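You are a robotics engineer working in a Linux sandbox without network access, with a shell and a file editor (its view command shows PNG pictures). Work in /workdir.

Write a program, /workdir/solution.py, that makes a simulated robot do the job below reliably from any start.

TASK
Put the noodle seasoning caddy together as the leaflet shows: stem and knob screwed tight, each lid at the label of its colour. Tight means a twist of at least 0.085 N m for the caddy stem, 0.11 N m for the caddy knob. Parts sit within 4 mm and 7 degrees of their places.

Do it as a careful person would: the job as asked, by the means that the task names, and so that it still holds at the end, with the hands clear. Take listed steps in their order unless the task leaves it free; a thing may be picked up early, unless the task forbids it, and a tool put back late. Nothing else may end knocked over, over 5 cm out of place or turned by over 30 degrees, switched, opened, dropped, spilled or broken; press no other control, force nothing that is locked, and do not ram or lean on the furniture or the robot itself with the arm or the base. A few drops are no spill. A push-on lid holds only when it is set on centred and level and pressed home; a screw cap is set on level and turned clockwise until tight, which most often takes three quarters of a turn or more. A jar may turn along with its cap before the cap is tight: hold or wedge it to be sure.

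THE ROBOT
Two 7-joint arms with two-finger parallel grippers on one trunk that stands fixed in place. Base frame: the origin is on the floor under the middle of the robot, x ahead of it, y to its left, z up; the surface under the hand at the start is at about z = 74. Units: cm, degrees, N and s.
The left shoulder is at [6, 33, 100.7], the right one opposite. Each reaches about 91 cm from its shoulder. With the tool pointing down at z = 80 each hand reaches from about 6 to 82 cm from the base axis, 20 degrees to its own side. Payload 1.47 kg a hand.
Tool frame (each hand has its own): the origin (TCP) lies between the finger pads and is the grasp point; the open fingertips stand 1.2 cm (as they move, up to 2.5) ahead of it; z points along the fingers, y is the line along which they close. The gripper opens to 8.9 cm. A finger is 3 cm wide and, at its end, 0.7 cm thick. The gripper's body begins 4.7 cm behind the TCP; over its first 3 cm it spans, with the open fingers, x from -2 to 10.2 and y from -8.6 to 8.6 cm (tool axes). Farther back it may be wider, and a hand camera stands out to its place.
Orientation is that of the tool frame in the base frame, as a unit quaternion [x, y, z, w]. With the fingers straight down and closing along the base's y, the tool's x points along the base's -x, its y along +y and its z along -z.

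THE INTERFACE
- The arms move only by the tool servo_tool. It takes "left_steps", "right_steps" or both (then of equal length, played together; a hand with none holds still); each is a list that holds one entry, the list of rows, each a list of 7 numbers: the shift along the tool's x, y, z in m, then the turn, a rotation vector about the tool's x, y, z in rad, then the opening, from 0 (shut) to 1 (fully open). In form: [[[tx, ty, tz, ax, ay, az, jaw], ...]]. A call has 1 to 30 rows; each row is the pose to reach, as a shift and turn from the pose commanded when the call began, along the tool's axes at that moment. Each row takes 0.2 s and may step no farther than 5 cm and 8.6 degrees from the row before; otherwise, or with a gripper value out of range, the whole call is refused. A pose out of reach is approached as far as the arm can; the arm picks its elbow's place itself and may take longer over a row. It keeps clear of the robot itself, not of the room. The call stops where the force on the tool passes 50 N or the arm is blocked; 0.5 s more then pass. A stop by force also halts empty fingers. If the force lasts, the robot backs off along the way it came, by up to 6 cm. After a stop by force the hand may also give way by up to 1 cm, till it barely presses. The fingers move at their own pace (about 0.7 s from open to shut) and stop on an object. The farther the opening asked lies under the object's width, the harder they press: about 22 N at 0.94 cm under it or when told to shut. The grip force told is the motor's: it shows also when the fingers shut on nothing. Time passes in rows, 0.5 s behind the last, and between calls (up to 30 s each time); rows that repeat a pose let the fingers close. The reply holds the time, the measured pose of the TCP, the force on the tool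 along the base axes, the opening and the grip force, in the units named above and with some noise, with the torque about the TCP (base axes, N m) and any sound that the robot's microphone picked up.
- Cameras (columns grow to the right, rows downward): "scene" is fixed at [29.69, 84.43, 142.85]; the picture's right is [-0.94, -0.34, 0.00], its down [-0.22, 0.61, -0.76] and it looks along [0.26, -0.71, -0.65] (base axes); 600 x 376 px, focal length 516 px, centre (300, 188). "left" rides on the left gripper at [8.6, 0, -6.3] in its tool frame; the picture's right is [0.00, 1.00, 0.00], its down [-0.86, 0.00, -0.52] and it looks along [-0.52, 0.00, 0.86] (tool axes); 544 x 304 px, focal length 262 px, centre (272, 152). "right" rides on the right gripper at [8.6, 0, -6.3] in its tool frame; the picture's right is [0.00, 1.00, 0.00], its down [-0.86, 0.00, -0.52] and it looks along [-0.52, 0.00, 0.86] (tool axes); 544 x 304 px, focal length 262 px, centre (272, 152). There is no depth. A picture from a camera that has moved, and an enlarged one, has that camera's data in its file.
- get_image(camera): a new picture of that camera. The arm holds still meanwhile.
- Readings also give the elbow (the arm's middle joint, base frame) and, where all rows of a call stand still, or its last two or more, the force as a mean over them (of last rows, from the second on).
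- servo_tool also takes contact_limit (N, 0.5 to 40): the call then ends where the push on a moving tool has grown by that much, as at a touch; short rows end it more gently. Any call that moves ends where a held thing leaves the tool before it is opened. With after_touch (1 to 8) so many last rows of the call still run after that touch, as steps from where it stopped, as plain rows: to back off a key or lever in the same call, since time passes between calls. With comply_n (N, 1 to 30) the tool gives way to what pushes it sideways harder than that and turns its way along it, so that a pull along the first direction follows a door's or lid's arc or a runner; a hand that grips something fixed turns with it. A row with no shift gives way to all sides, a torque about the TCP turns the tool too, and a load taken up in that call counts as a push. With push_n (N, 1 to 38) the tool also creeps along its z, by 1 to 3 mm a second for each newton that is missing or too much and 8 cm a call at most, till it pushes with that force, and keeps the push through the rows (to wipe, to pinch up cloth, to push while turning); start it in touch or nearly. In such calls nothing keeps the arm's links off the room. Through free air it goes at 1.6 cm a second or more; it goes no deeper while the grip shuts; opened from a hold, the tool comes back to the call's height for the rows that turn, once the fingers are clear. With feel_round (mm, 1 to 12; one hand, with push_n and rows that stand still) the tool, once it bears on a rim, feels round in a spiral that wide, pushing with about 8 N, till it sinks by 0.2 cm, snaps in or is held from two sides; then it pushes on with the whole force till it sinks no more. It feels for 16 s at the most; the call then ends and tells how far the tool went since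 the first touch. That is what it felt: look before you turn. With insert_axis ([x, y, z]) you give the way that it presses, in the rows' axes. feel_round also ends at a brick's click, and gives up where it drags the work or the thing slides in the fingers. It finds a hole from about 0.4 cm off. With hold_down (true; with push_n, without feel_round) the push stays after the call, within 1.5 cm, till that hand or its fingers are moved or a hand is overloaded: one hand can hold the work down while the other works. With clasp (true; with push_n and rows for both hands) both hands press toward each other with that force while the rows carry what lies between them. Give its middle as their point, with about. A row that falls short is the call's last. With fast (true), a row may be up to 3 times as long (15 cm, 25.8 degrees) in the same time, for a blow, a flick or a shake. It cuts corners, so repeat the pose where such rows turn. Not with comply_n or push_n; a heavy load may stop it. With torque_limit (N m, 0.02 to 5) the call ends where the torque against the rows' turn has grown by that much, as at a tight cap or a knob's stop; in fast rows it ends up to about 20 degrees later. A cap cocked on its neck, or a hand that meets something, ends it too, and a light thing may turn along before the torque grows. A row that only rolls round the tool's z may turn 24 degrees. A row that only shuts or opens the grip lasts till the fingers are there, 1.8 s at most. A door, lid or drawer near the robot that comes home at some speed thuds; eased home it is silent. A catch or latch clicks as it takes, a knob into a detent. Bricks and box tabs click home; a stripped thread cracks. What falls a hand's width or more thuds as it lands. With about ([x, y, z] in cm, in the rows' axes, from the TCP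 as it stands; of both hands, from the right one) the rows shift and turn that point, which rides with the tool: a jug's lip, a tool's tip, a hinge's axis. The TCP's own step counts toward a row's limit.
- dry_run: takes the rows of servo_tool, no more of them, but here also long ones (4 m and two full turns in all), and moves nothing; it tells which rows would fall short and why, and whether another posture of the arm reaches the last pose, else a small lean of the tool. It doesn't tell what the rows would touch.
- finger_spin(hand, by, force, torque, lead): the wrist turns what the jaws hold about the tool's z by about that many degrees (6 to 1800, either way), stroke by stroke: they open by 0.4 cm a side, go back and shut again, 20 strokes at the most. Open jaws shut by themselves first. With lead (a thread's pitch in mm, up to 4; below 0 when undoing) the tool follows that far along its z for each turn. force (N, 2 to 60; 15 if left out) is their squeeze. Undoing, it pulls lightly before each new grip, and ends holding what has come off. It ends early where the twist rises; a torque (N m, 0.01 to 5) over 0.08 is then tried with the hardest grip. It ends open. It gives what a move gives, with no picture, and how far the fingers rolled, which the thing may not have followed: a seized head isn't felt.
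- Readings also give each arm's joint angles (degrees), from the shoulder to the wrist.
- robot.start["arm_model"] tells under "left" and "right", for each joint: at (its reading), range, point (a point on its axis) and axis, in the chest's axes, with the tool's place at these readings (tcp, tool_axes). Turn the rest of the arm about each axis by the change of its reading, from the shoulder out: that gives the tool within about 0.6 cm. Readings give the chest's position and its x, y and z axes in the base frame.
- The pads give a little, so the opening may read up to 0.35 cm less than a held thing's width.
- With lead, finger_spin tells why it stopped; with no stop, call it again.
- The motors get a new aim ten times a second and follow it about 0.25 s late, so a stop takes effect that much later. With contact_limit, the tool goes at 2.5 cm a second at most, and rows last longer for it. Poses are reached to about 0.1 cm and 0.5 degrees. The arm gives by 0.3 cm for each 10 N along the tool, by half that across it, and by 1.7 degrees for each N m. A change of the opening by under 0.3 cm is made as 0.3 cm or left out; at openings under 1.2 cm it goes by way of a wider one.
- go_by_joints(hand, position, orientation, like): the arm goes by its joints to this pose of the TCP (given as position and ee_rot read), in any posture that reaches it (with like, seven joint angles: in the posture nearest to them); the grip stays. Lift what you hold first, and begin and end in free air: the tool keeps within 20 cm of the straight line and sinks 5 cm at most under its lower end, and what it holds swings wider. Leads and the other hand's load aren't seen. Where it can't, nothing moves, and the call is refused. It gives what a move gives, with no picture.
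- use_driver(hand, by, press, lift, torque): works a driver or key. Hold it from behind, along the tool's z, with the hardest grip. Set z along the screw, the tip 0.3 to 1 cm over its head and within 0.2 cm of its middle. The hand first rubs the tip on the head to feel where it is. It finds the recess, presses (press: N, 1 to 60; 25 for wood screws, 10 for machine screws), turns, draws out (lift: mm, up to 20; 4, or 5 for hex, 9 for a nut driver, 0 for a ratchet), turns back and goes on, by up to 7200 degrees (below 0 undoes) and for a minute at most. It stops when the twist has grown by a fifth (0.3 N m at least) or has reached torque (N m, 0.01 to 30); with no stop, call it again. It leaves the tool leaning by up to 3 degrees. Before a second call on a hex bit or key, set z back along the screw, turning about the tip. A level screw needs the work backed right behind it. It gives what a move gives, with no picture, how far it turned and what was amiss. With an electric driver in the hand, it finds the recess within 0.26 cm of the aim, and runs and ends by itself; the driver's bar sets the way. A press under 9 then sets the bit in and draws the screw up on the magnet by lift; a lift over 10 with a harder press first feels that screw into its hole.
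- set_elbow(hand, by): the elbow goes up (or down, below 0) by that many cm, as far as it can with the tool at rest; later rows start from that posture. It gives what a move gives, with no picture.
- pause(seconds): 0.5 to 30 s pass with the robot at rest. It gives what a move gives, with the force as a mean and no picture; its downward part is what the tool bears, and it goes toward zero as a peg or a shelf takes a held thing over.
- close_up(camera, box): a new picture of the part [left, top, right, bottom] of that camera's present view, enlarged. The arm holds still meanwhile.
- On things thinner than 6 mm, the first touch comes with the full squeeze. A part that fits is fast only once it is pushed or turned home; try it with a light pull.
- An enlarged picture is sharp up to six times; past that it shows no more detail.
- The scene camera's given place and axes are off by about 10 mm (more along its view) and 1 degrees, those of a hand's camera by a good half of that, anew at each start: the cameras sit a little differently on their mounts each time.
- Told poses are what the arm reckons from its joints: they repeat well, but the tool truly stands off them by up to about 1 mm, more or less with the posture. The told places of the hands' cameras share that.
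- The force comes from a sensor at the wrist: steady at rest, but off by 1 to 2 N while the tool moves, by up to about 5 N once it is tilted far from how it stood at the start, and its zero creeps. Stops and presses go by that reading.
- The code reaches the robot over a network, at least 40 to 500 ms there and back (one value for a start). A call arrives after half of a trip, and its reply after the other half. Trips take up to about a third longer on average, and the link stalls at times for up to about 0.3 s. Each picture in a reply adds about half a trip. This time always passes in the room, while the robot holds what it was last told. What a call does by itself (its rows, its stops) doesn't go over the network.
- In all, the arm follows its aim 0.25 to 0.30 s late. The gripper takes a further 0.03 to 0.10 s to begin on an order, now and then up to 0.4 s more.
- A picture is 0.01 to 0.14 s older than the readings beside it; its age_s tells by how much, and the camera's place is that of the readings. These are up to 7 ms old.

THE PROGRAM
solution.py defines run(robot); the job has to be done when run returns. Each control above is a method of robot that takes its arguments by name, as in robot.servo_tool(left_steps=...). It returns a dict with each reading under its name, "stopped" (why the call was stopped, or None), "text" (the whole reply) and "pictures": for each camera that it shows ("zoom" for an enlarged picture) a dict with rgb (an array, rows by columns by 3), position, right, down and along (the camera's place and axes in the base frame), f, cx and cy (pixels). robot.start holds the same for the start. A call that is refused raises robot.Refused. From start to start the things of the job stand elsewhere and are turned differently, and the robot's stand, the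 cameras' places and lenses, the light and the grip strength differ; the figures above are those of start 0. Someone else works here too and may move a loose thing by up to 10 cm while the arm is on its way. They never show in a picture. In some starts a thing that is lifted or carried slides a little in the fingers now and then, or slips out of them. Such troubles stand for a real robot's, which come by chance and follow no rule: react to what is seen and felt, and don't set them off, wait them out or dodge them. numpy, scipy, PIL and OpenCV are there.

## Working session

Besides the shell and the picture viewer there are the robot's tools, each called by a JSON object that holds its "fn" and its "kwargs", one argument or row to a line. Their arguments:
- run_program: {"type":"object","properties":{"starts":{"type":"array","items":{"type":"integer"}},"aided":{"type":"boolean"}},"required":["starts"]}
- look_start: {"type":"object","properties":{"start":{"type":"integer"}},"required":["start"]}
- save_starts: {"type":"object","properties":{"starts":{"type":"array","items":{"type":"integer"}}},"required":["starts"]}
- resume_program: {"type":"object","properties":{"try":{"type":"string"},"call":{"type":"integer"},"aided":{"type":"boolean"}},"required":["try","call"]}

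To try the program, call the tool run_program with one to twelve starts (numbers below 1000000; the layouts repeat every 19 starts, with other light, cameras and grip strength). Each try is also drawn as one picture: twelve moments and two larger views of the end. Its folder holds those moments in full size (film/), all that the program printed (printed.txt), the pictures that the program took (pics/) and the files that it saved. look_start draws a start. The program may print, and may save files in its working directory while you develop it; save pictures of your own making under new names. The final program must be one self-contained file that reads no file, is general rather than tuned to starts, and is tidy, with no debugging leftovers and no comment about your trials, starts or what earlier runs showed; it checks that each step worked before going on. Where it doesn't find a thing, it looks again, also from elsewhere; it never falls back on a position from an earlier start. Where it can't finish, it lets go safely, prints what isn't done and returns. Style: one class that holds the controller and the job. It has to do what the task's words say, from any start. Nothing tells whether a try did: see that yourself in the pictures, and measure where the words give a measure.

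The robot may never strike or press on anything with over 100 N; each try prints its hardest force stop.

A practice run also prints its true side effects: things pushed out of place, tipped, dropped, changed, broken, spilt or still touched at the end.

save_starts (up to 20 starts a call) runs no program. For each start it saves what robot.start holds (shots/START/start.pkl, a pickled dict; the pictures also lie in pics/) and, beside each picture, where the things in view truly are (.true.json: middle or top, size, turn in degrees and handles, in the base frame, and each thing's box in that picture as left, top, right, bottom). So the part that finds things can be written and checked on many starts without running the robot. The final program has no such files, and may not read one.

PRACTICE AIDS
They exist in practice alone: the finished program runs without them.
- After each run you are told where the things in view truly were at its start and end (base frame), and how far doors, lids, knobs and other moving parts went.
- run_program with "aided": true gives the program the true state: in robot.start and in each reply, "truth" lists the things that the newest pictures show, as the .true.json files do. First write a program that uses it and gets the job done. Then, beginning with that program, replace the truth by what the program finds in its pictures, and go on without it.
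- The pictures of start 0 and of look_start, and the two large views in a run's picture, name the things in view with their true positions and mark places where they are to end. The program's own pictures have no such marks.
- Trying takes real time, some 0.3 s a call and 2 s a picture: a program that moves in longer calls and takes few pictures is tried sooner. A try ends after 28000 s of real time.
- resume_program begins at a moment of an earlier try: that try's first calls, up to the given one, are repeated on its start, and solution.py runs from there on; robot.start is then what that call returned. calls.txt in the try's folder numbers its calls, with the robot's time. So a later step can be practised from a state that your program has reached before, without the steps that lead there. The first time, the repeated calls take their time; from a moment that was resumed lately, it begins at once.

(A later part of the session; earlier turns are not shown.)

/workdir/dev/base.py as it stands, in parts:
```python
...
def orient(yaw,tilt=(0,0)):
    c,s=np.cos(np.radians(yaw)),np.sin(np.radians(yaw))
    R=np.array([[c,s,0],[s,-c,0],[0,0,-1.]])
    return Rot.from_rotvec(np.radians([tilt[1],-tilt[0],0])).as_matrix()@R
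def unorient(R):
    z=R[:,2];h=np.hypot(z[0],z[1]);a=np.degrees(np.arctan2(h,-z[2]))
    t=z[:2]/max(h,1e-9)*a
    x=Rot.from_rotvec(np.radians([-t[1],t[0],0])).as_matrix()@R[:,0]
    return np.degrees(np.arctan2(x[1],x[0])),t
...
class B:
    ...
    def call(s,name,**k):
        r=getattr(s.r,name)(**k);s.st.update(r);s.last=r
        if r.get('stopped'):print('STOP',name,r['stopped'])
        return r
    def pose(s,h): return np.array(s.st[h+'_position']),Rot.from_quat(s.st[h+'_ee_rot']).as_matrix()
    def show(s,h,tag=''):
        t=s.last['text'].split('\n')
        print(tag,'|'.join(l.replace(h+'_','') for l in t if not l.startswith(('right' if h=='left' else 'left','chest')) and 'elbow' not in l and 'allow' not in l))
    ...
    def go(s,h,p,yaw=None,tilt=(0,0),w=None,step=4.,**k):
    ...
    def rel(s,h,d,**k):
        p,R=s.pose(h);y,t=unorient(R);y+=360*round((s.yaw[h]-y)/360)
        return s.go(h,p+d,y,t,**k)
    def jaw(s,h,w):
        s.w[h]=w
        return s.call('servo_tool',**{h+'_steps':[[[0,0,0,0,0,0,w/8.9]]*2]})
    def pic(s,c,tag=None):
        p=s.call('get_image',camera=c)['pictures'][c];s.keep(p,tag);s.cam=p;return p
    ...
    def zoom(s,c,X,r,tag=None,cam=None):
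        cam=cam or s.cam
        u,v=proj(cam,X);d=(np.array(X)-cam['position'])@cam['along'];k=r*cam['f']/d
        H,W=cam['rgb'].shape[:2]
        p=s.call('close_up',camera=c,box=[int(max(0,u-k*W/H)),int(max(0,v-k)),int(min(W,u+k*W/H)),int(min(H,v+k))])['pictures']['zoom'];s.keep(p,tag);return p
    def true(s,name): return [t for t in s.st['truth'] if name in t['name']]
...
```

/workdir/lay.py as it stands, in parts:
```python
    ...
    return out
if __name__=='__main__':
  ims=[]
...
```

View /workdir/v/a.png

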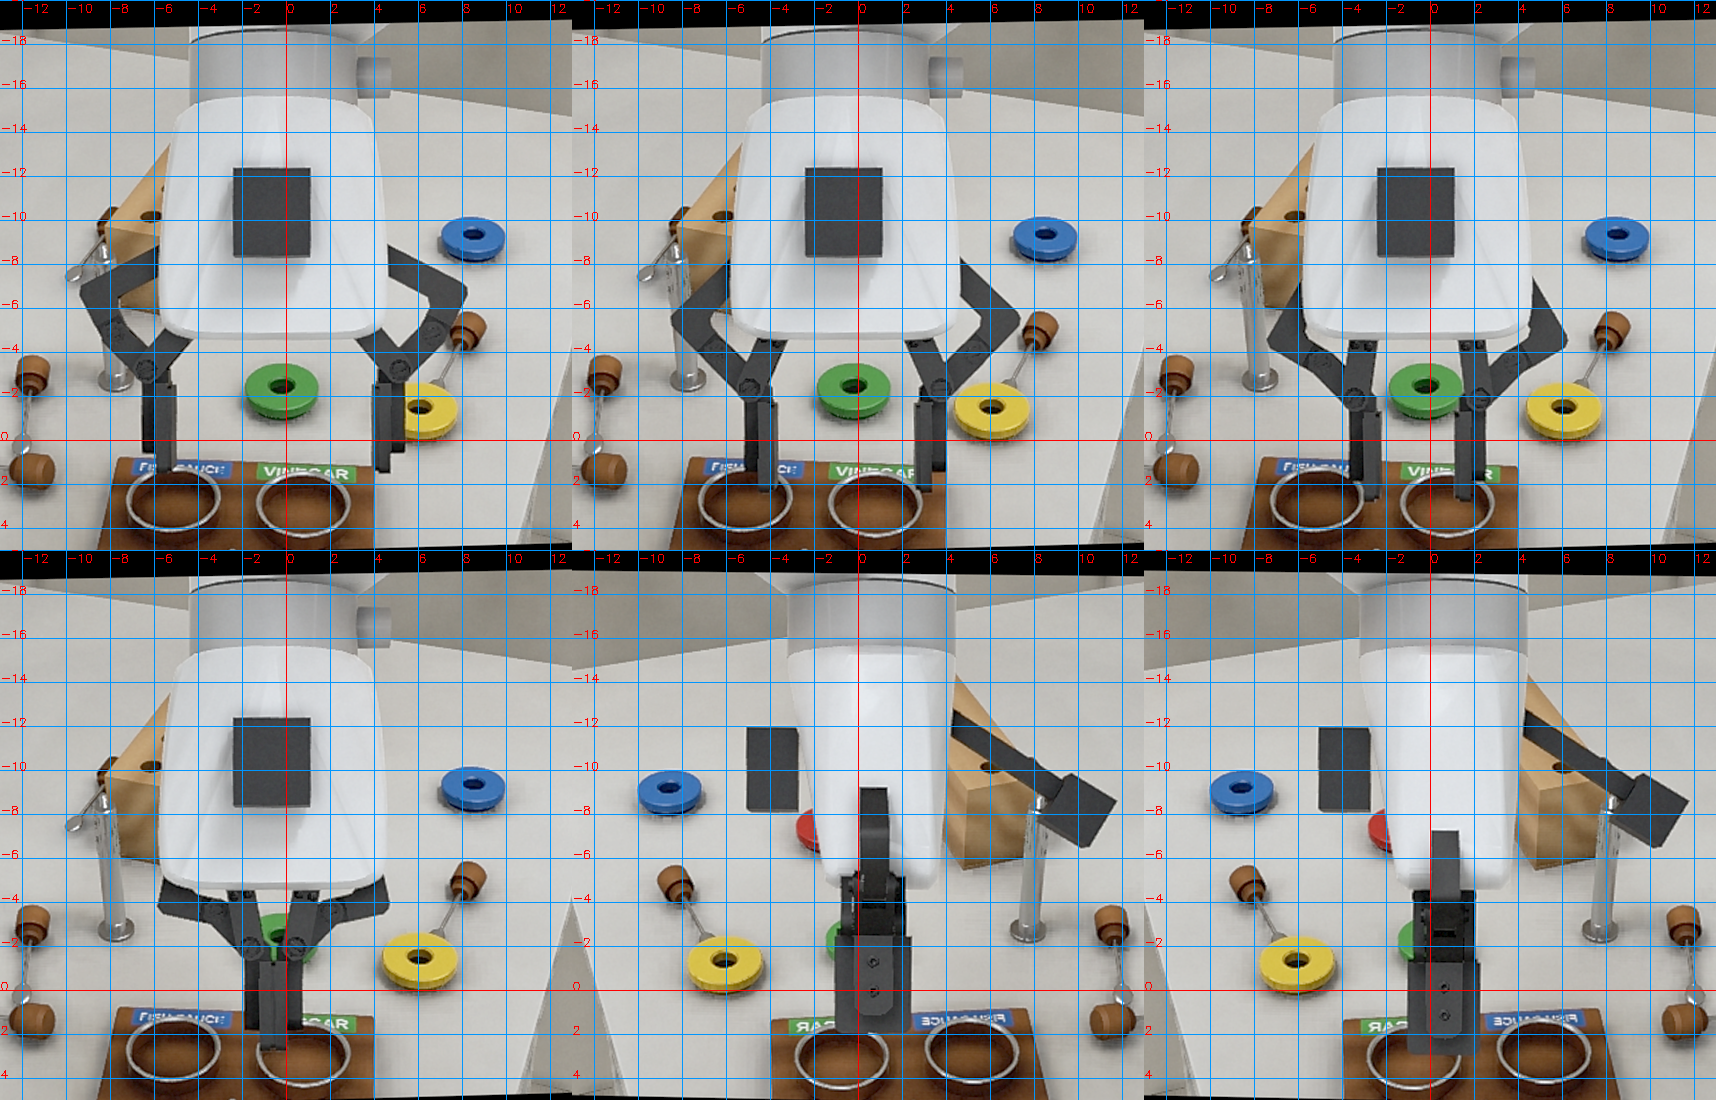

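```bash
cd /workdir; cat >> dev/base.py <<'E'
def viewpose(X,yaw,dist,tilt=(0,0),off=12):
    R=orient(yaw,tilt);a=np.radians(31.2-off)
    return np.array(X,float)-R@(np.array([8.6,0,-6.3])+dist*np.array([-np.sin(a),0,np.cos(a)]))
E
cat > dev/e2.py <<'E'
def run(robot):
    b=B(robot);T={t['name']:np.array(t['centre']) for t in robot.start['truth']}
    b.go('right',[35,-40,106],120)
    tr=T['caddy tray'];k=0
    for yaw,d,t in((-170,32,(0,0)),(-110,30,(0,0)),(-30,34,(0,0)),(40,28,(0,0)),(120,33,(0,0)),(100,33,(20,0)),(0,35,(0,-20)),(-90,36,(25,0))):
        b.go('left',viewpose(tr,yaw,d,t),yaw,t);b.call('pause',seconds=.5)
        b.pic('left',f'tray{k}');b.zoom('left',tr,11,f'trayz{k}');k+=1
    for nm,X,r,yaws in(('stem',T['caddy stem'],7.5,(-170,)),('knob',T['caddy knob'],2.8,(-170,)),('pot',np.array([42.4,40.8,77.4]),5,(-170,)),('lid',T['yellow pot lid'],3.5,(-170,)),('spoon',np.array([44.3,-2.2,75]),3.5,(-170,))):
        for j,(t,d,off) in enumerate((((25,0),26,0),((0,0),24,20))):
            yaw=yaws[0]
            p=viewpose(X,yaw,d,t,off);
            b.go('left',[*b.pose('left')[0][:2],98],b.yaw['left'],t)
            b.go('left',[*p[:2],98],yaw,t);b.go('left',p,yaw,t);b.call('pause',seconds=.5)
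            b.pic('left',f'{nm}{j}');b.zoom('left',X,r,f'{nm}z{j}')
    S=T['caddy stem']
    b.go('left',[*b.pose('left')[0][:2],98],-120)
    b.go('left',[*S[:2],95],-120,w=4);b.go('left',[*S[:2],85],step=2)
    b.jaw('left',0);b.show('left','grip');b.pic('left','held0')
    b.go('left',[*S[:2],95],step=2);b.go('left',[*tr[:2],89.5],step=3);b.pic('left','held1')
    b.go('left',[*tr[:2],86],step=.15,contact_limit=4);b.show('left','down');b.pic('left','held2')
    print(b.true('stem'))
    b.call('servo_tool',left_steps=[[[0,0,0,0,0,0,0]]*5],push_n=8,feel_round=3);b.show('left','feel');b.pic('left')
    print(b.true('stem'))
    for i in range(3):
        b.call('finger_spin',hand='left',by=1080,force=15,torque=.1,lead=1);b.show('left','spin');b.pic('left');print(b.true('stem'),b.true('tray'))
E
cat dev/base.py dev/e2.py > solution.py
```

```text
(no output)
```

{"fn": "run_program", "kwargs": {
  "starts": [0],
  "aided": true
}}

```text
start 0: the program ran to its end; ended at 301 s after 111 calls; force stops 0; side effects: none; picture: runs/004_start0/film.png
truly, at the start (base frame, cm): caddy tray middle [52.8, 23.7, 75.5], turned -165.0 degrees; seasoning pot middle [63.8, 40.7, 77.4], turned -61.0 degrees; red pot lid middle [57.6, -9.2, 74.8], turned 119.0 degrees; stopper spoon middle [72.8, 13.1, 74.9], turned 19.0 degrees; seasoning pot middle [72.6, 50.1, 77.4], turned -77.0 degrees; yellow pot lid middle [45.2, 4.9, 74.8], turned 140.0 degrees; stopper spoon middle [44.3, -2.2, 74.9], turned -6.0 degrees; seasoning pot middle [42.4, 40.8, 77.4], turned 139.0 degrees; blue pot lid middle [46.4, -18.7, 74.8], turned 74.0 degrees; stopper spoon middle [72.2, 19.6, 74.9], turned -90.0 degrees; seasoning pot middle [54.7, 43.1, 77.4], turned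 101.0 degrees; green pot lid middle [55.5, 5.7, 74.8], turned 82.0 degrees; stopper spoon middle [76.8, -7.9, 74.9], turned -6.0 degrees; caddy stem middle [68.3, 7.3, 80.3], turned -99.0 degrees; caddy knob middle [71.6, 33.6, 75.7], turned -127.0 degrees; spoon block middle [69.5, -10.5, 77.9], turned -90.0 degrees
truly, at the end (base frame, cm): caddy tray middle [52.6, 23.6, 75.5], turned -168.0 degrees; seasoning pot middle [63.8, 40.7, 77.4], turned -61.0 degrees; red pot lid middle [57.6, -9.2, 74.8], turned 119.0 degrees; stopper spoon middle [72.8, 13.1, 74.9], turned 19.0 degrees; seasoning pot middle [72.6, 50.1, 77.4], turned -77.0 degrees; yellow pot lid middle [45.2, 4.9, 74.8], turned 140.0 degrees; stopper spoon middle [44.3, -2.2, 74.9], turned -6.0 degrees; seasoning pot middle [42.4, 40.8, 77.4], turned 139.0 degrees; blue pot lid middle [46.4, -18.7, 74.8], turned 74.0 degrees; stopper spoon middle [72.2, 19.6, 74.9], turned -90.0 degrees; seasoning pot middle [54.7, 43.1, 77.4], turned 101.0 degrees; green pot lid middle [55.5, 5.7, 74.8], turned 82.0 degrees; stopper spoon middle [76.8, -7.9, 74.9], turned -6.0 degrees; caddy stem middle [52.6, 23.6, 81.9], turned -94.0 degrees; caddy knob middle [71.6, 33.6, 75.7], turned -127.0 degrees; leaflet middle [90.1, 27.6, 87.3], turned -90.0 degrees
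 'size': [2.8, 2.8, 12.5], 'yaw': -98.0, 'tilt': 0, 'foot_top_z': [76.1, 88.6]}]
feel clock: 164.3|position: [52.83, 23.63, 86.98]|ee_rot: [-0.488, 0.873, 0.0, 0.001]|ft_force: [0.6, 1.3, 6.1]|mean force: [-0.34, 0.38, 6.89]|moment: [0.01, 0.15, 0.01]|opening: 1.61|grasp_force: 22.2|joint angles: [37.2, 9.6, -26.5, 123.6, 5.7, 47.9, -114.4]|the left tool went since the first touch: [0.01, -0.04, -0.27]
[{'name': 'caddy stem', 'centre': [52.8, 23.6, 82.4], 'size': [2.8, 2.8, 12.5], 'yaw': -102.0, 'tilt': 0, 'foot_top_z': [76.1, 88.6]}]
spin clock: 233.1|position: [52.75, 23.5, 86.66]|ee_rot: [-0.493, 0.87, 0.004, -0.002]|ft_force: [0.2, -0.3, -0.1]|mean force: [0.24, -0.31, -0.1]|moment: [0.04, 0.03, -0.01]|opening: 2.48|grasp_force: 0.1|joint angles: [5.5, 9.1, 6.2, 123.5, -1.6, 47.9, -108.2]|fingers rolled: 1080.0|strokes: 7
[{'name': 'caddy stem', 'centre': [52.8, 23.6, 82.1], 'size': [2.8, 2.8, 12.5], 'yaw': -102.0, 'tilt': 0, 'foot_top_z': [75.8, 88.3]}] [{'name': 'caddy tray', 'centre': [52.8, 23.6, 75.5], 'size': [18.0, 19.6, 3.0], 'yaw': -167.0, 'tilt': 0, 'foot_top_z': [74.0, 77.0]}]
STOP finger_spin the twist at the wrist rose to the torque asked for
spin clock: 288.4|position: [52.6, 23.52, 86.49]|ee_rot: [0.871, -0.492, -0.003, -0.002]|ft_force: [0.4, 0.1, -0.1]|mean force: [0.33, 0.04, -0.2]|moment: [-0.02, 0.06, -0.01]|opening: 2.48|grasp_force: 0.1|joint angles: [5.1, 8.9, 6.7, 124.0, -1.9, 47.4, -45.9]|fingers rolled: 693.0|strokes: 6|stopped: the twist at the wrist rose to the torque asked for
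[{'name': 'caddy stem', 'centre': [52.6, 23.6, 81.9], 'size': [2.8, 2.8, 12.5], 'yaw': -89.0, 'tilt': 0, 'foot_top_z': [75.6, 88.1]}] [{'name': 'caddy tray', 'centre': [52.6, 23.6, 75.5], 'size': [18.0, 19.6, 3.0], 'yaw': -168.0, 'tilt': 0, 'foot_top_z': [74.0, 77.0]}]
STOP finger_spin the twist at the wrist rose to the torque asked for
spin clock: 300.2|position: [52.61, 23.5, 86.48]|ee_rot: [0.867, -0.499, -0.003, -0.002]|ft_force: [0.0, 0.5, -0.2]|mean force: [-0.02, 0.39, -0.22]|moment: [-0.08, -0.01, 0.0]|opening: 2.48|grasp_force: 0.0|joint angles: [5.0, 9.0, 6.8, 124.0, -1.9, 47.5, -46.8]|fingers rolled: 1.0|strokes: 2|stopped: the twist at the wrist rose to the torque asked for
[{'name': 'caddy stem', 'centre': [52.6, 23.6, 81.9], 'size': [2.8, 2.8, 12.5], 'yaw': -94.0, 'tilt': 0, 'foot_top_z': [75.6, 88.1]}] [{'name': 'caddy tray', 'centre': [52.6, 23.6, 75.5], 'size': [18.0, 19.6, 3.0], 'yaw': -168.0, 'tilt': 0, 'foot_top_z': [74.0, 77.0]}]
```

```bash
cd /workdir; head -6 runs/004_start0/printed.txt | cut -c1-330; cat > dev/pm.py <<'E'
import sys,pickle,numpy as np,cv2
out,cols,sc=sys.argv[1],int(sys.argv[2]),float(sys.argv[3])
ims=[]
for f in sys.argv[4:]:
    im=pickle.load(open(f,'rb'))['rgb'][...,::-1] if f.endswith('pkl') else cv2.imread(f)
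    im=cv2.resize(im,(int(544*sc),int(304*sc)),interpolation=cv2.INTER_AREA if sc<1 else cv2.INTER_CUBIC)
    cv2.putText(im,f.split('/')[-1][:-4],(2,12),0,.45,(0,0,255));ims.append(im)
while len(ims)%cols:ims.append(ims[0]*0)
cv2.imwrite(out,np.vstack([np.hstack(ims[i:i+cols]) for i in range(0,len(ims),cols)]))
E
cd runs/004_start0; python3 ../../dev/pm.py ../../v/a.png 3 1 tray1.pkl trayz1.pkl trayz7.pkl stemz0.pkl stemz1.pkl knobz0.pkl knobz1.pkl potz0.pkl potz1.pkl lidz0.pkl spoonz0.pkl spoonz1.pkl held0.pkl held1.pkl held2.pkl
```

```text
grip clock: 135.5|position: [68.32, 7.27, 85.13]|ee_rot: [-0.499, 0.867, -0.001, -0.002]|ft_force: [-0.2, 0.4, -0.4]|mean force: [-0.15, 0.33, -0.35]|moment: [-0.03, 0.04, 0.0]|opening: 1.61|grasp_force: 21.8|joint angles: [35.0, 50.1, -21.5, 64.8, 17.9, 68.1, -106.2]
STOP servo_tool stopped in row 18 (left hand): the force on the tool changed by as much as was asked; the commanded pose now lies on the row's line, as far along as the tool got
down clock: 146.3|position: [52.83, 23.67, 87.25]|ee_rot: [-0.502, 0.865, 0.0, 0.001]|ft_force: [-0.1, 0.3, 0.1]|moment: [-0.01, 0.05, 0.01]|opening: 1.61|grasp_force: 21.3|joint angles: [39.7, 9.4, -29.2, 123.5, 6.1, 48.4, -112.9]|stopped in row 18 (left hand): the force on the tool changed by as much as was asked; the commande
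[{'name': 'caddy stem', 'centre': [52.8, 23.7, 82.4], 'size': [2.8, 2.8, 12.5], 'yaw': -98.0, 'tilt': 0, 'foot_top_z': [76.1, 88.6]}]
feel clock: 164.3|position: [52.83, 23.63, 86.98]|ee_rot: [-0.488, 0.873, 0.0, 0.001]|ft_force: [0.6, 1.3, 6.1]|mean force: [-0.34, 0.38, 6.89]|moment: [0.01, 0.15, 0.01]|opening: 1.61|grasp_force: 22.2|joint angles: [37.2, 9.6, -26.5, 123.6, 5.7, 47.9, -114.4]|the left tool went since the first touch: [0.01, -0.04, -0.27]
[{'name': 'caddy stem', 'centre': [52.8, 23.6, 82.4], 'size': [2.8, 2.8, 12.5], 'yaw': -102.0, 'tilt': 0, 'foot_top_z': [76.1, 88.6]}]
```

View /workdir/v/a.png

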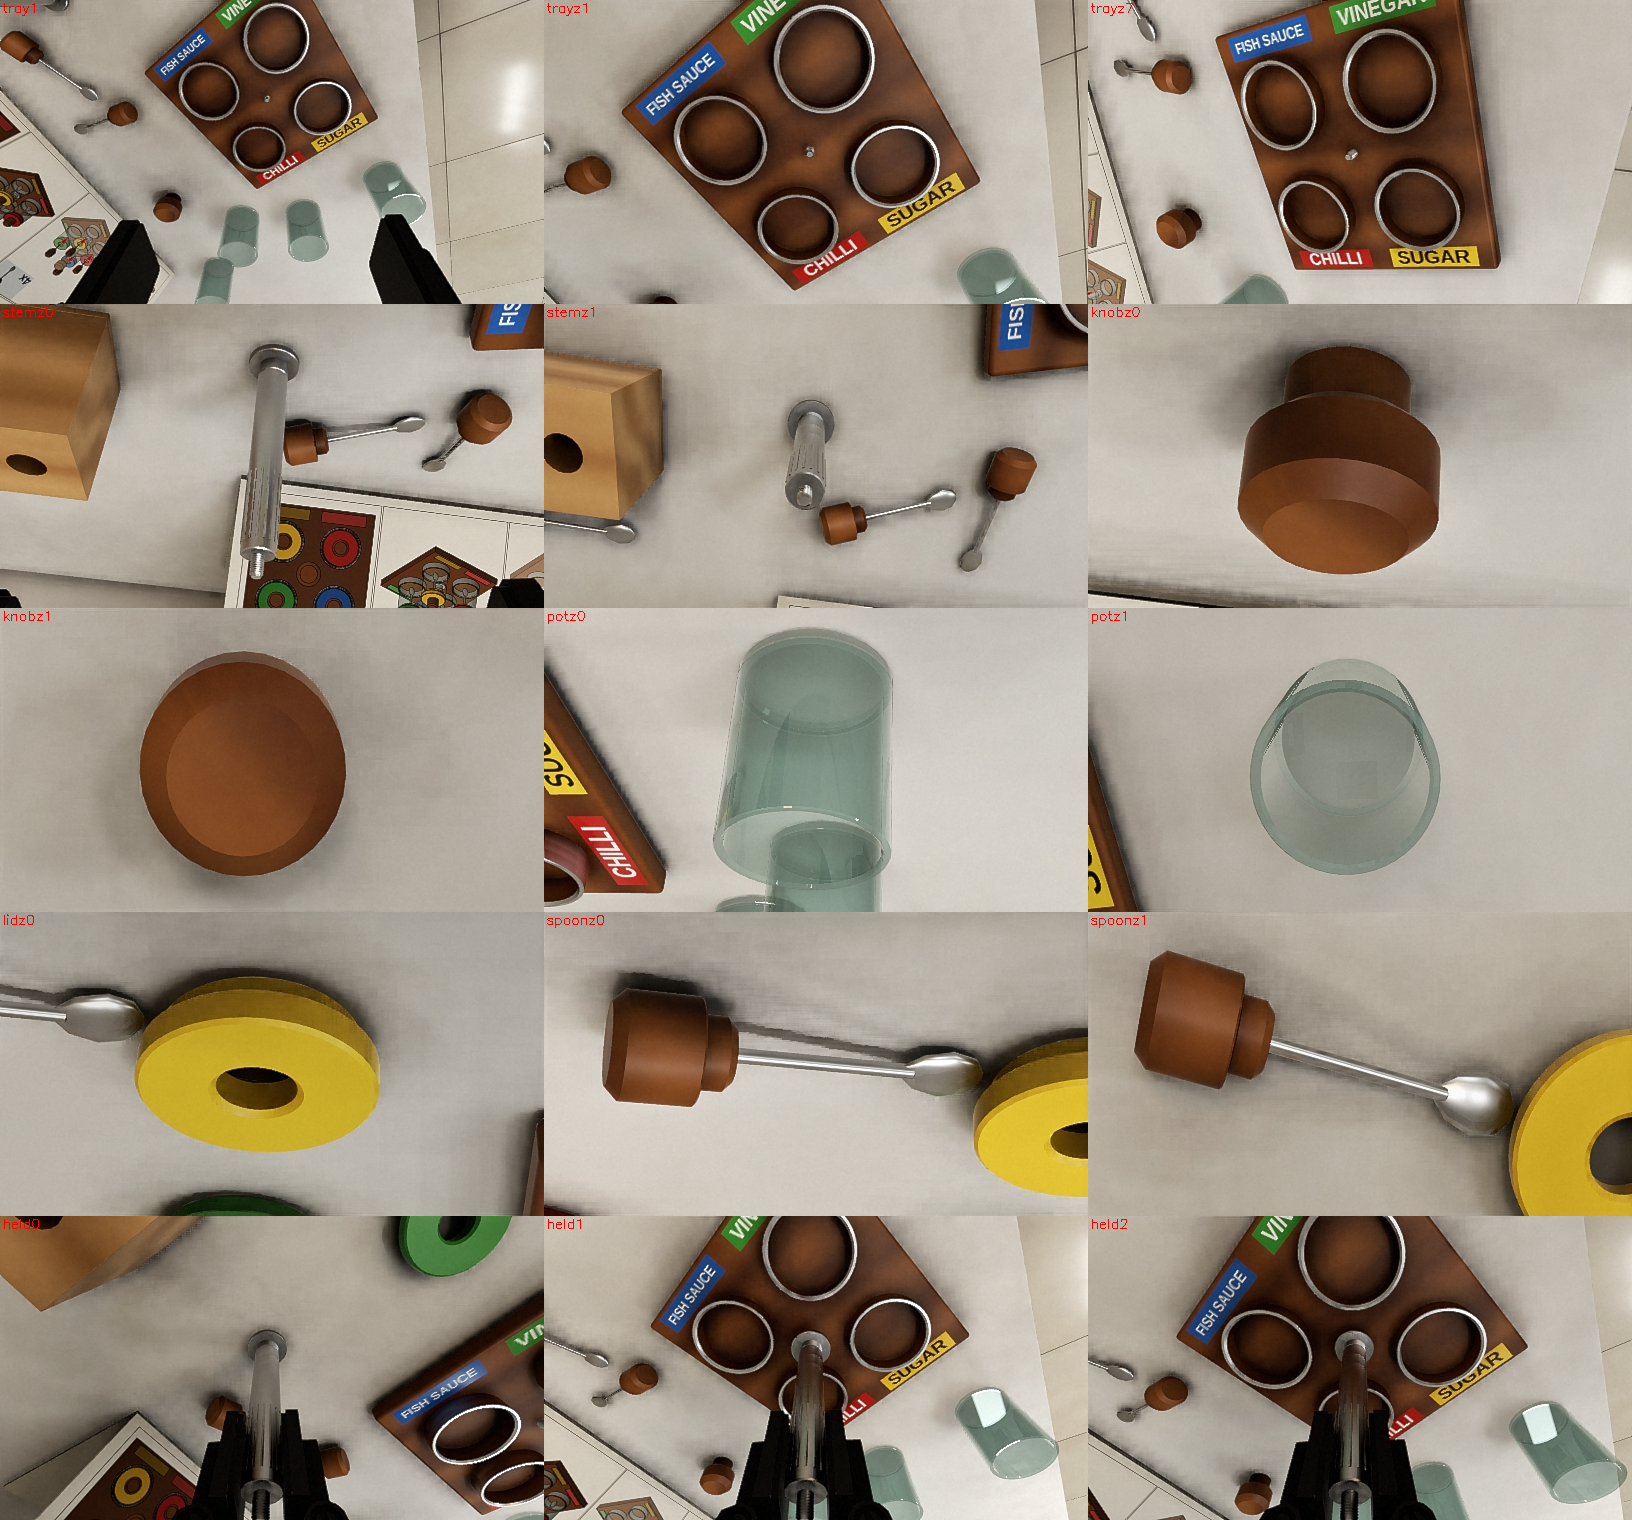

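```bash
cd /workdir; cat > dev/fit0.py <<'E'
import sys;sys.path.insert(0,'dev')
from base import *
from scipy.optimize import least_squares
from scipy.ndimage import map_coordinates,gaussian_filter
def load(t,run='runs/004_start0'):
    c=pickle.load(open(f'{run}/{t}.pkl','rb'));c['A']=np.stack([c['right'],c['down'],c['along']],1);return c
def pj(c,X,m,fs=1,k1=0):
    A=c['A']@Rot.from_rotvec(np.radians(m[3:6])).as_matrix();p=c['position']+c['A']@m[:3]
    d=(X-p)@A;u=d[...,:2]/d[...,2:]
    u=u*(1+k1*(u**2).sum(-1,keepdims=True))
    return u*c['f']*fs+[c['cx']-.5,c['cy']-.5]
a=np.linspace(0,2*np.pi,60,endpoint=False)
def rings(x,da=0):
    cx,cy,yaw,ax,ay,ri,ro,z=x[6:14];R=Rot.from_euler('z',yaw,degrees=True).as_matrix()
    return np.concatenate([np.stack([i*ax+r*np.cos(a+da),j*ay+r*np.sin(a+da),0*a],1)@R.T+[cx,cy,z] for r in(ri,ro) for i in(1,-1) for j in(1,-1)])
if __name__=='__main__':
  V=[load(f'trayz{k}') for k in range(8)]
  x=np.array([0,0,0,0,0,0,52.8,23.7,-165,4.2,4.2,2.85,3.1,77,1,0.])
  sg=np.repeat([1,-1],240)
  # per-view coarse shift by correlation
  for it,rng in enumerate((22,14,8,4,3,2,2,2)):
    obs=[]
    for c in V:
        g=gaussian_filter(c['rgb'].min(2).astype(float),.7)
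        u=pj(c,rings(x),x,x[14],x[15]);t=pj(c,rings(x,.01),x,x[14],x[15])-u;t/=np.linalg.norm(t,axis=1)[:,None];n=np.stack([-t[:,1],t[:,0]],1)
        s=np.arange(-rng,rng+.01,.25);q=u[:,None]+s[None,:,None]*n[:,None]
        pr=map_coordinates(g,[q[...,1],q[...,0]],order=1,cval=np.nan);d=np.nan_to_num(np.gradient(pr,axis=1))*sg[:,None]
        d=gaussian_filter(d,(0,1.5))
        k=d.argmax(1);ok=(d.max(1)>3)&(k>0)&(k<len(s)-1)
        obs.append((ok,n,u+s[k][:,None]*n))
    def res(x):
        return np.concatenate([((pj(c,rings(x),x,x[14],x[15])-q)*n).sum(1)[ok] for c,(ok,n,q) in zip(V,obs)]+[[(x[14]-1)*(1e5 if it<7 else 0),x[15]*(1e5 if it<7 else 0)],(x[11:14]-[2.85,3.1,77])*(300 if it<4 else 0)])
    r=least_squares(res,x,loss='cauchy',f_scale=max(.5,rng/5));x=r.x
    print(it,np.round(x,3).tolist(),np.median(abs(r.fun)).round(2),len(r.fun))
    if it==6:np.save('dev/m0.npy',x)
  for c,(ok,n,q) in zip(V,obs):
    e=((pj(c,rings(x),x,x[14],x[15])-q)*n).sum(1)[ok];print(np.linalg.lstsq(n[ok],np.clip(e,-2,2),rcond=None)[0],c['f'])
E
python3 dev/fit0.py
```

```text
0 [0.381, -0.174, 0.003, -0.263, 0.083, 0.551, 52.768, 23.784, -164.346, 4.351, 4.35, 2.838, 3.104, 76.739, 1.0, -0.0] 0.58 3826
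1 [0.393, -0.249, 0.23, -0.325, -0.057, 1.142, 52.77, 23.782, -164.978, 4.318, 4.317, 2.843, 3.105, 76.716, 1.0, -0.0] 0.54 3829
2 [0.382, -0.279, 0.266, -0.365, -0.039, 1.153, 52.769, 23.783, -164.993, 4.311, 4.31, 2.836, 3.102, 76.707, 1.0, 0.0] 0.53 3822
3 [0.376, -0.299, 0.277, -0.399, -0.015, 1.088, 52.769, 23.781, -164.93, 4.31, 4.307, 2.837, 3.1, 76.715, 1.0, 0.0] 0.5 3827
4 [0.37, -0.331, 0.359, -0.427, -0.009, 1.117, 52.77, 23.779, -164.957, 4.298, 4.296, 2.838, 3.092, 76.725, 1.0, 0.0] 0.45 3831
5 [0.382, -0.332, 0.333, -0.435, -0.026, 1.097, 52.775, 23.775, -164.946, 4.303, 4.3, 2.857, 3.095, 76.744, 1.0, 0.0] 0.37 3621
6 [0.387, -0.324, 0.297, -0.431, -0.045, 1.151, 52.778, 23.772, -164.999, 4.308, 4.305, 2.87, 3.099, 76.756, 1.0, 0.0] 0.3 3389
7 [0.387, -0.319, 0.212, -0.29, -0.04, 1.093, 52.78, 23.771, -164.94, 4.265, 4.262, 2.847, 3.067, 76.74, 1.013, 0.012] 0.26 3190
[-0.38 -0.08] 431.4
[0.01 0.15] 403.4
[-0.01 -0.23] 456.0
[-0.02  0.05] 377.8
[0.28 0.36] 443.4
[0.09 0.22] 444.9
[0.01 0.15] 469.5
[-0.13  0.16] 483.7
```

```bash
cd /workdir; cat > dev/ov.py <<'E'
import sys;sys.path.insert(0,'dev')
from fit0 import *
m=np.load('dev/m0.npy')
def ortho(c,o,e1,e2,w,h,S):
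    u,v=np.meshgrid(np.arange(-w*S,w*S)/S,np.arange(-h*S,h*S)/S)
    uv=pj(c,np.array(o)+u[...,None]*np.array(e1)+v[...,None]*np.array(e2),m).astype(np.float32)
    im=cv2.remap(c['rgb'][...,::-1],uv[...,0],uv[...,1],cv2.INTER_CUBIC)
    return im
R=Rot.from_euler('z',-165,degrees=True).as_matrix()
ims=[]
for k in(0,4):
    im=ortho(load(f'trayz{k}'),[52.78,23.77,75.6],R[:,0],-R[:,1],11,11,30)
    for i in range(-10,11):
        for p in range(0,660,30):
            cv2.circle(im,(p,(i+11)*30),1,(255,255,0) if i and p!=330 else (0,0,255),-1)
    ims.append(im)
z=load('013_zoom' ,'runs/002_start0') if 0 else None
im=cv2.imread('runs/002_start0/pics/004_zoom.png')[130:350,100:320];ims.append(cv2.resize(im,(660,660),interpolation=cv2.INTER_CUBIC))
cv2.imwrite('v/a.png',np.hstack(ims))
E
python3 dev/ov.py
```

```text
(no output)
```

View /workdir/v/a.png

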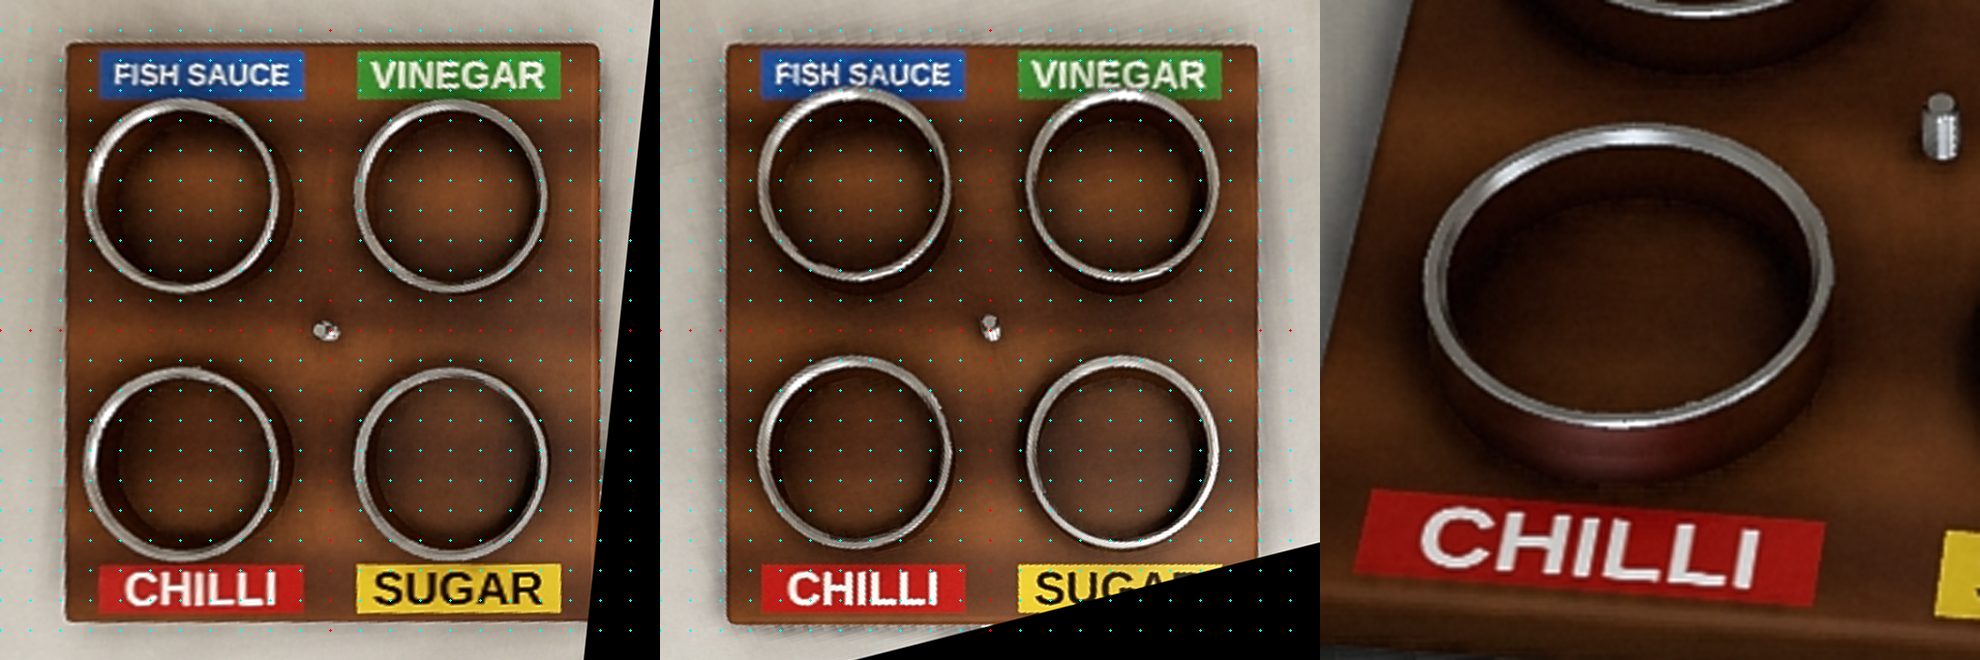

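```bash
cd /workdir; cat >> dev/base.py <<'E'
def brief(b,h,tag):
    s=b.st;l=b.last
    extra={k:v for k,v in l.items() if not k.startswith(('left_','right_','chest','text','pictures','truth','clock','left joints','right joints')) and v is not None}
    if extra.get('stopped'):extra['stopped']=extra['stopped'][:60]
    y,t=unorient(b.pose(h)[1])
    print(tag,s[h+'_position'],'yaw %.1f'%y,t,'F',s[h+'_ft_force'],'M',s[h+'_moment'],'w',s[h+'_opening'],s[h+'_grasp_force'],extra)
def tb(b,name,near=None):
    b.pic('scene')
    print('   ',[(t['name'][:9],t['centre'],t['yaw'],t['tilt']) for t in b.true(name) if near is None or np.linalg.norm(np.array(t['centre'][:2])-near[:2])<4])
E
sed -i "s/        if r.get('stopped'):print('STOP',name,r\['stopped'\])//" dev/base.py
cat > dev/e3.py <<'E'
def run(robot):
    b=B(robot);b.yaw['left']=-60;h='left'
    c=np.array([52.6,23.6])
    b.go(h,[*c,86.5],-60,w=2.5);b.jaw(h,0);brief(b,h,'grip')
    for lim in(.1,.15):
        b.call('servo_tool',left_steps=[[[0,0,0,0,0,0,0]]*4],push_n=12,hold_down=True);brief(b,h,'push')
        b.call('servo_tool',left_steps=[[[0,0,0,0,0,np.radians(i+1),0] for i in range(30)]],push_n=12,torque_limit=lim);brief(b,h,lim)
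        b.call('pause',seconds=.5);brief(b,h,'   ');tb(b,'caddy')
    b.jaw(h,3);b.rel(h,[0,0,12])
    b.go(h,[71.6,33.6,98],-100,w=5.5);b.go(h,[71.6,33.6,77.6],step=3);b.jaw(h,0);brief(b,h,'knob');b.pic(h,'k0')
    b.rel(h,[0,0,18]);b.go(h,[*c,94],-100);b.pic(h,'k1')
    b.go(h,[*c,90],step=.15,contact_limit=4);brief(b,h,'touch');tb(b,'knob')
    b.call('servo_tool',left_steps=[[[0,0,0,0,0,0,0]]*4],push_n=6);brief(b,h,'push');tb(b,'knob')
    for i in range(2):
        b.call('finger_spin',hand='left',by=1800,force=20,torque=.07,lead=1);brief(b,h,'spin');tb(b,'caddy')
        if b.last['stopped']:break
    b.jaw(h,0)
    for lim in(.1,.15,.2,.3,.4,.6):
        b.call('servo_tool',left_steps=[[[0,0,0,0,0,0,0]]*4],push_n=25,hold_down=True);brief(b,h,'push')
        b.call('servo_tool',left_steps=[[[0,0,0,0,0,np.radians(i+1),0] for i in range(30)]],push_n=25,torque_limit=lim);brief(b,h,lim)
        b.call('pause',seconds=.5);brief(b,h,'   ');tb(b,'caddy')
        b.jaw(h,4.5);b.jaw(h,0)
E
cat dev/base.py dev/e3.py > solution.py
```

```text
(no output)
```

{"fn": "resume_program", "kwargs": {
  "try": "004_start0",
  "call": 111,
  "aided": true
}}

```text
start 0: the program ran to its end; ended at 531 s after 64 calls; force stops 0; side effects: nc stem is still touched; nc knob is still touched; picture: runs/005_start0/film.png
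truly, at the start (base frame, cm): caddy tray middle [52.8, 23.7, 75.5], turned -165.0 degrees; seasoning pot middle [63.8, 40.7, 77.4], turned -61.0 degrees; red pot lid middle [57.6, -9.2, 74.8], turned 119.0 degrees; stopper spoon middle [72.8, 13.1, 74.9], turned 19.0 degrees; seasoning pot middle [72.6, 50.1, 77.4], turned -77.0 degrees; yellow pot lid middle [45.2, 4.9, 74.8], turned 140.0 degrees; stopper spoon middle [44.3, -2.2, 74.9], turned -6.0 degrees; seasoning pot middle [42.4, 40.8, 77.4], turned 139.0 degrees; blue pot lid middle [46.4, -18.7, 74.8], turned 74.0 degrees; stopper spoon middle [72.2, 19.6, 74.9], turned -90.0 degrees; seasoning pot middle [54.7, 43.1, 77.4], turned 101.0 degrees; green pot lid middle [55.5, 5.7, 74.8], turned 82.0 degrees; stopper spoon middle [76.8, -7.9, 74.9], turned -6.0 degrees; caddy stem middle [68.3, 7.3, 80.3], turned -99.0 degrees; caddy knob middle [71.6, 33.6, 75.7], turned -127.0 degrees; spoon block middle [69.5, -10.5, 77.9], turned -90.0 degrees
truly, at the end (base frame, cm): caddy tray middle [52.9, 23.4, 75.5], turned -169.0 degrees; seasoning pot middle [63.8, 40.7, 77.4], turned -61.0 degrees; red pot lid middle [57.6, -9.2, 74.8], turned 119.0 degrees; stopper spoon middle [72.8, 13.1, 74.9], turned 19.0 degrees; seasoning pot middle [72.6, 50.1, 77.4], turned -77.0 degrees; yellow pot lid middle [45.2, 4.9, 74.8], turned 140.0 degrees; stopper spoon middle [44.3, -2.2, 74.9], turned -6.0 degrees; seasoning pot middle [42.4, 40.8, 77.4], turned 139.0 degrees; blue pot lid middle [46.4, -18.7, 74.8], turned 74.0 degrees; stopper spoon middle [72.2, 19.6, 74.9], turned -90.0 degrees; seasoning pot middle [54.7, 43.1, 77.4], turned 101.0 degrees; caddy stem middle [52.9, 23.4, 81.9], turned -95.0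 degrees; caddy knob middle [52.9, 23.4, 88.9], turned 90.0 degrees; leaflet middle [90.1, 27.6, 87.3], turned -90.0 degrees; spoon block middle [69.5, -10.5, 77.9], turned -90.0 degrees
.1 {}
0.2 [53.04, 23.02, 86.4] yaw 124.1 [ 0.65 -0.48] F [-6.7, 3.6, 24.0] M [-0.01, 0.05, 0.03] w 2.73 19.3 {'left hand out of reach, approached as far as the arm can': 'row 16 (row 16: joint 7 at its end (1 is at the shoulder); short by 0.0 cm and 1.0 degrees)'}
    [53.03, 23.03, 86.38] yaw 123.9 [ 0.65 -0.48] F [-5.0, 1.0, 23.1] M [0.02, 0.02, 0.0] w 2.73 19.5 {}
    [('caddy tra', [52.8, 23.3, 75.5], -169.0, 0), ('caddy ste', [52.8, 23.3, 81.9], -94.0, 0), ('caddy kno', [52.8, 23.3, 88.9], 91.0, 0)]
push [53.1, 23.02, 86.39] yaw 123.8 [ 0.81 -0.43] F [-6.6, 1.3, 25.5] M [0.03, -0.08, 0.02] w 2.73 19.5 {}
0.3 [53.1, 23.02, 86.39] yaw 123.8 [ 0.81 -0.43] F [-6.4, 1.2, 25.4] M [0.06, -0.12, 0.01] w 2.73 19.6 {'left hand out of reach, approached as far as the arm can': 'row 1 (row 1: joint 7 at its end (1 is at the shoulder); short by 0.0 cm and 1.0 degrees)'}
    [53.1, 23.02, 86.38] yaw 123.8 [ 0.81 -0.43] F [-6.4, 1.3, 25.4] M [0.03, -0.12, 0.01] w 2.73 19.8 {}
    [('caddy tra', [52.8, 23.3, 75.5], -169.0, 0), ('caddy ste', [52.8, 23.3, 81.9], -94.0, 0), ('caddy kno', [52.8, 23.3, 88.9], 90.0, 0)]
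push [53.16, 23.04, 86.38] yaw 123.8 [ 0.81 -0.43] F [-6.2, 0.6, 25.3] M [0.08, -0.08, 0.01] w 2.73 19.8 {}
0.4 [53.16, 23.05, 86.38] yaw 123.8 [ 0.65 -0.48] F [-5.6, 0.3, 25.2] M [0.08, -0.04, 0.01] w 2.73 19.7 {'left hand out of reach, approached as far as the arm can': 'row 1 (row 1: joint 7 at its end (1 is at the shoulder); short by 0.0 cm and 1.0 degrees)'}
    [53.16, 23.05, 86.38] yaw 123.8 [ 0.65 -0.48] F [-5.7, 0.3, 25.1] M [0.08, -0.05, 0.01] w 2.73 20.1 {}
    [('caddy tra', [52.9, 23.4, 75.5], -169.0, 0), ('caddy ste', [52.9, 23.4, 81.9], -95.0, 0), ('caddy kno', [52.9, 23.4, 88.9], 90.0, 0)]
push [53.21, 23.07, 86.37] yaw 124.1 [ 0.71 -0.38] F [-4.6, -0.2, 16.6] M [0.04, -0.26, -0.02] w 2.73 18.7 {'left hand out of reach, approached as far as the arm can': 'row 2 (row 2: joint 7 at its end (1 is at the shoulder); short by 0.0 cm and 0.0 degrees)'}
0.6 [53.2, 23.08, 86.36] yaw 124.1 [ 0.61 -0.32] F [-4.0, -0.8, 16.4] M [0.06, -0.2, -0.01] w 2.73 18.9 {'left hand out of reach, approached as far as the arm can': 'row 1 (row 1: joint 7 at its end (1 is at the shoulder); short by 0.0 cm and 1.0 degrees)'}
    [53.2, 23.08, 86.36] yaw 124.1 [ 0.61 -0.32] F [-4.0, -0.8, 16.5] M [0.05, -0.19, -0.01] w 2.73 18.9 {}
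    [('caddy tra', [52.9, 23.4, 75.5], -169.0, 0), ('caddy ste', [52.9, 23.4, 81.9], -95.0, 0), ('caddy kno', [53.0, 23.4, 88.9], 90.0, 0)]
```

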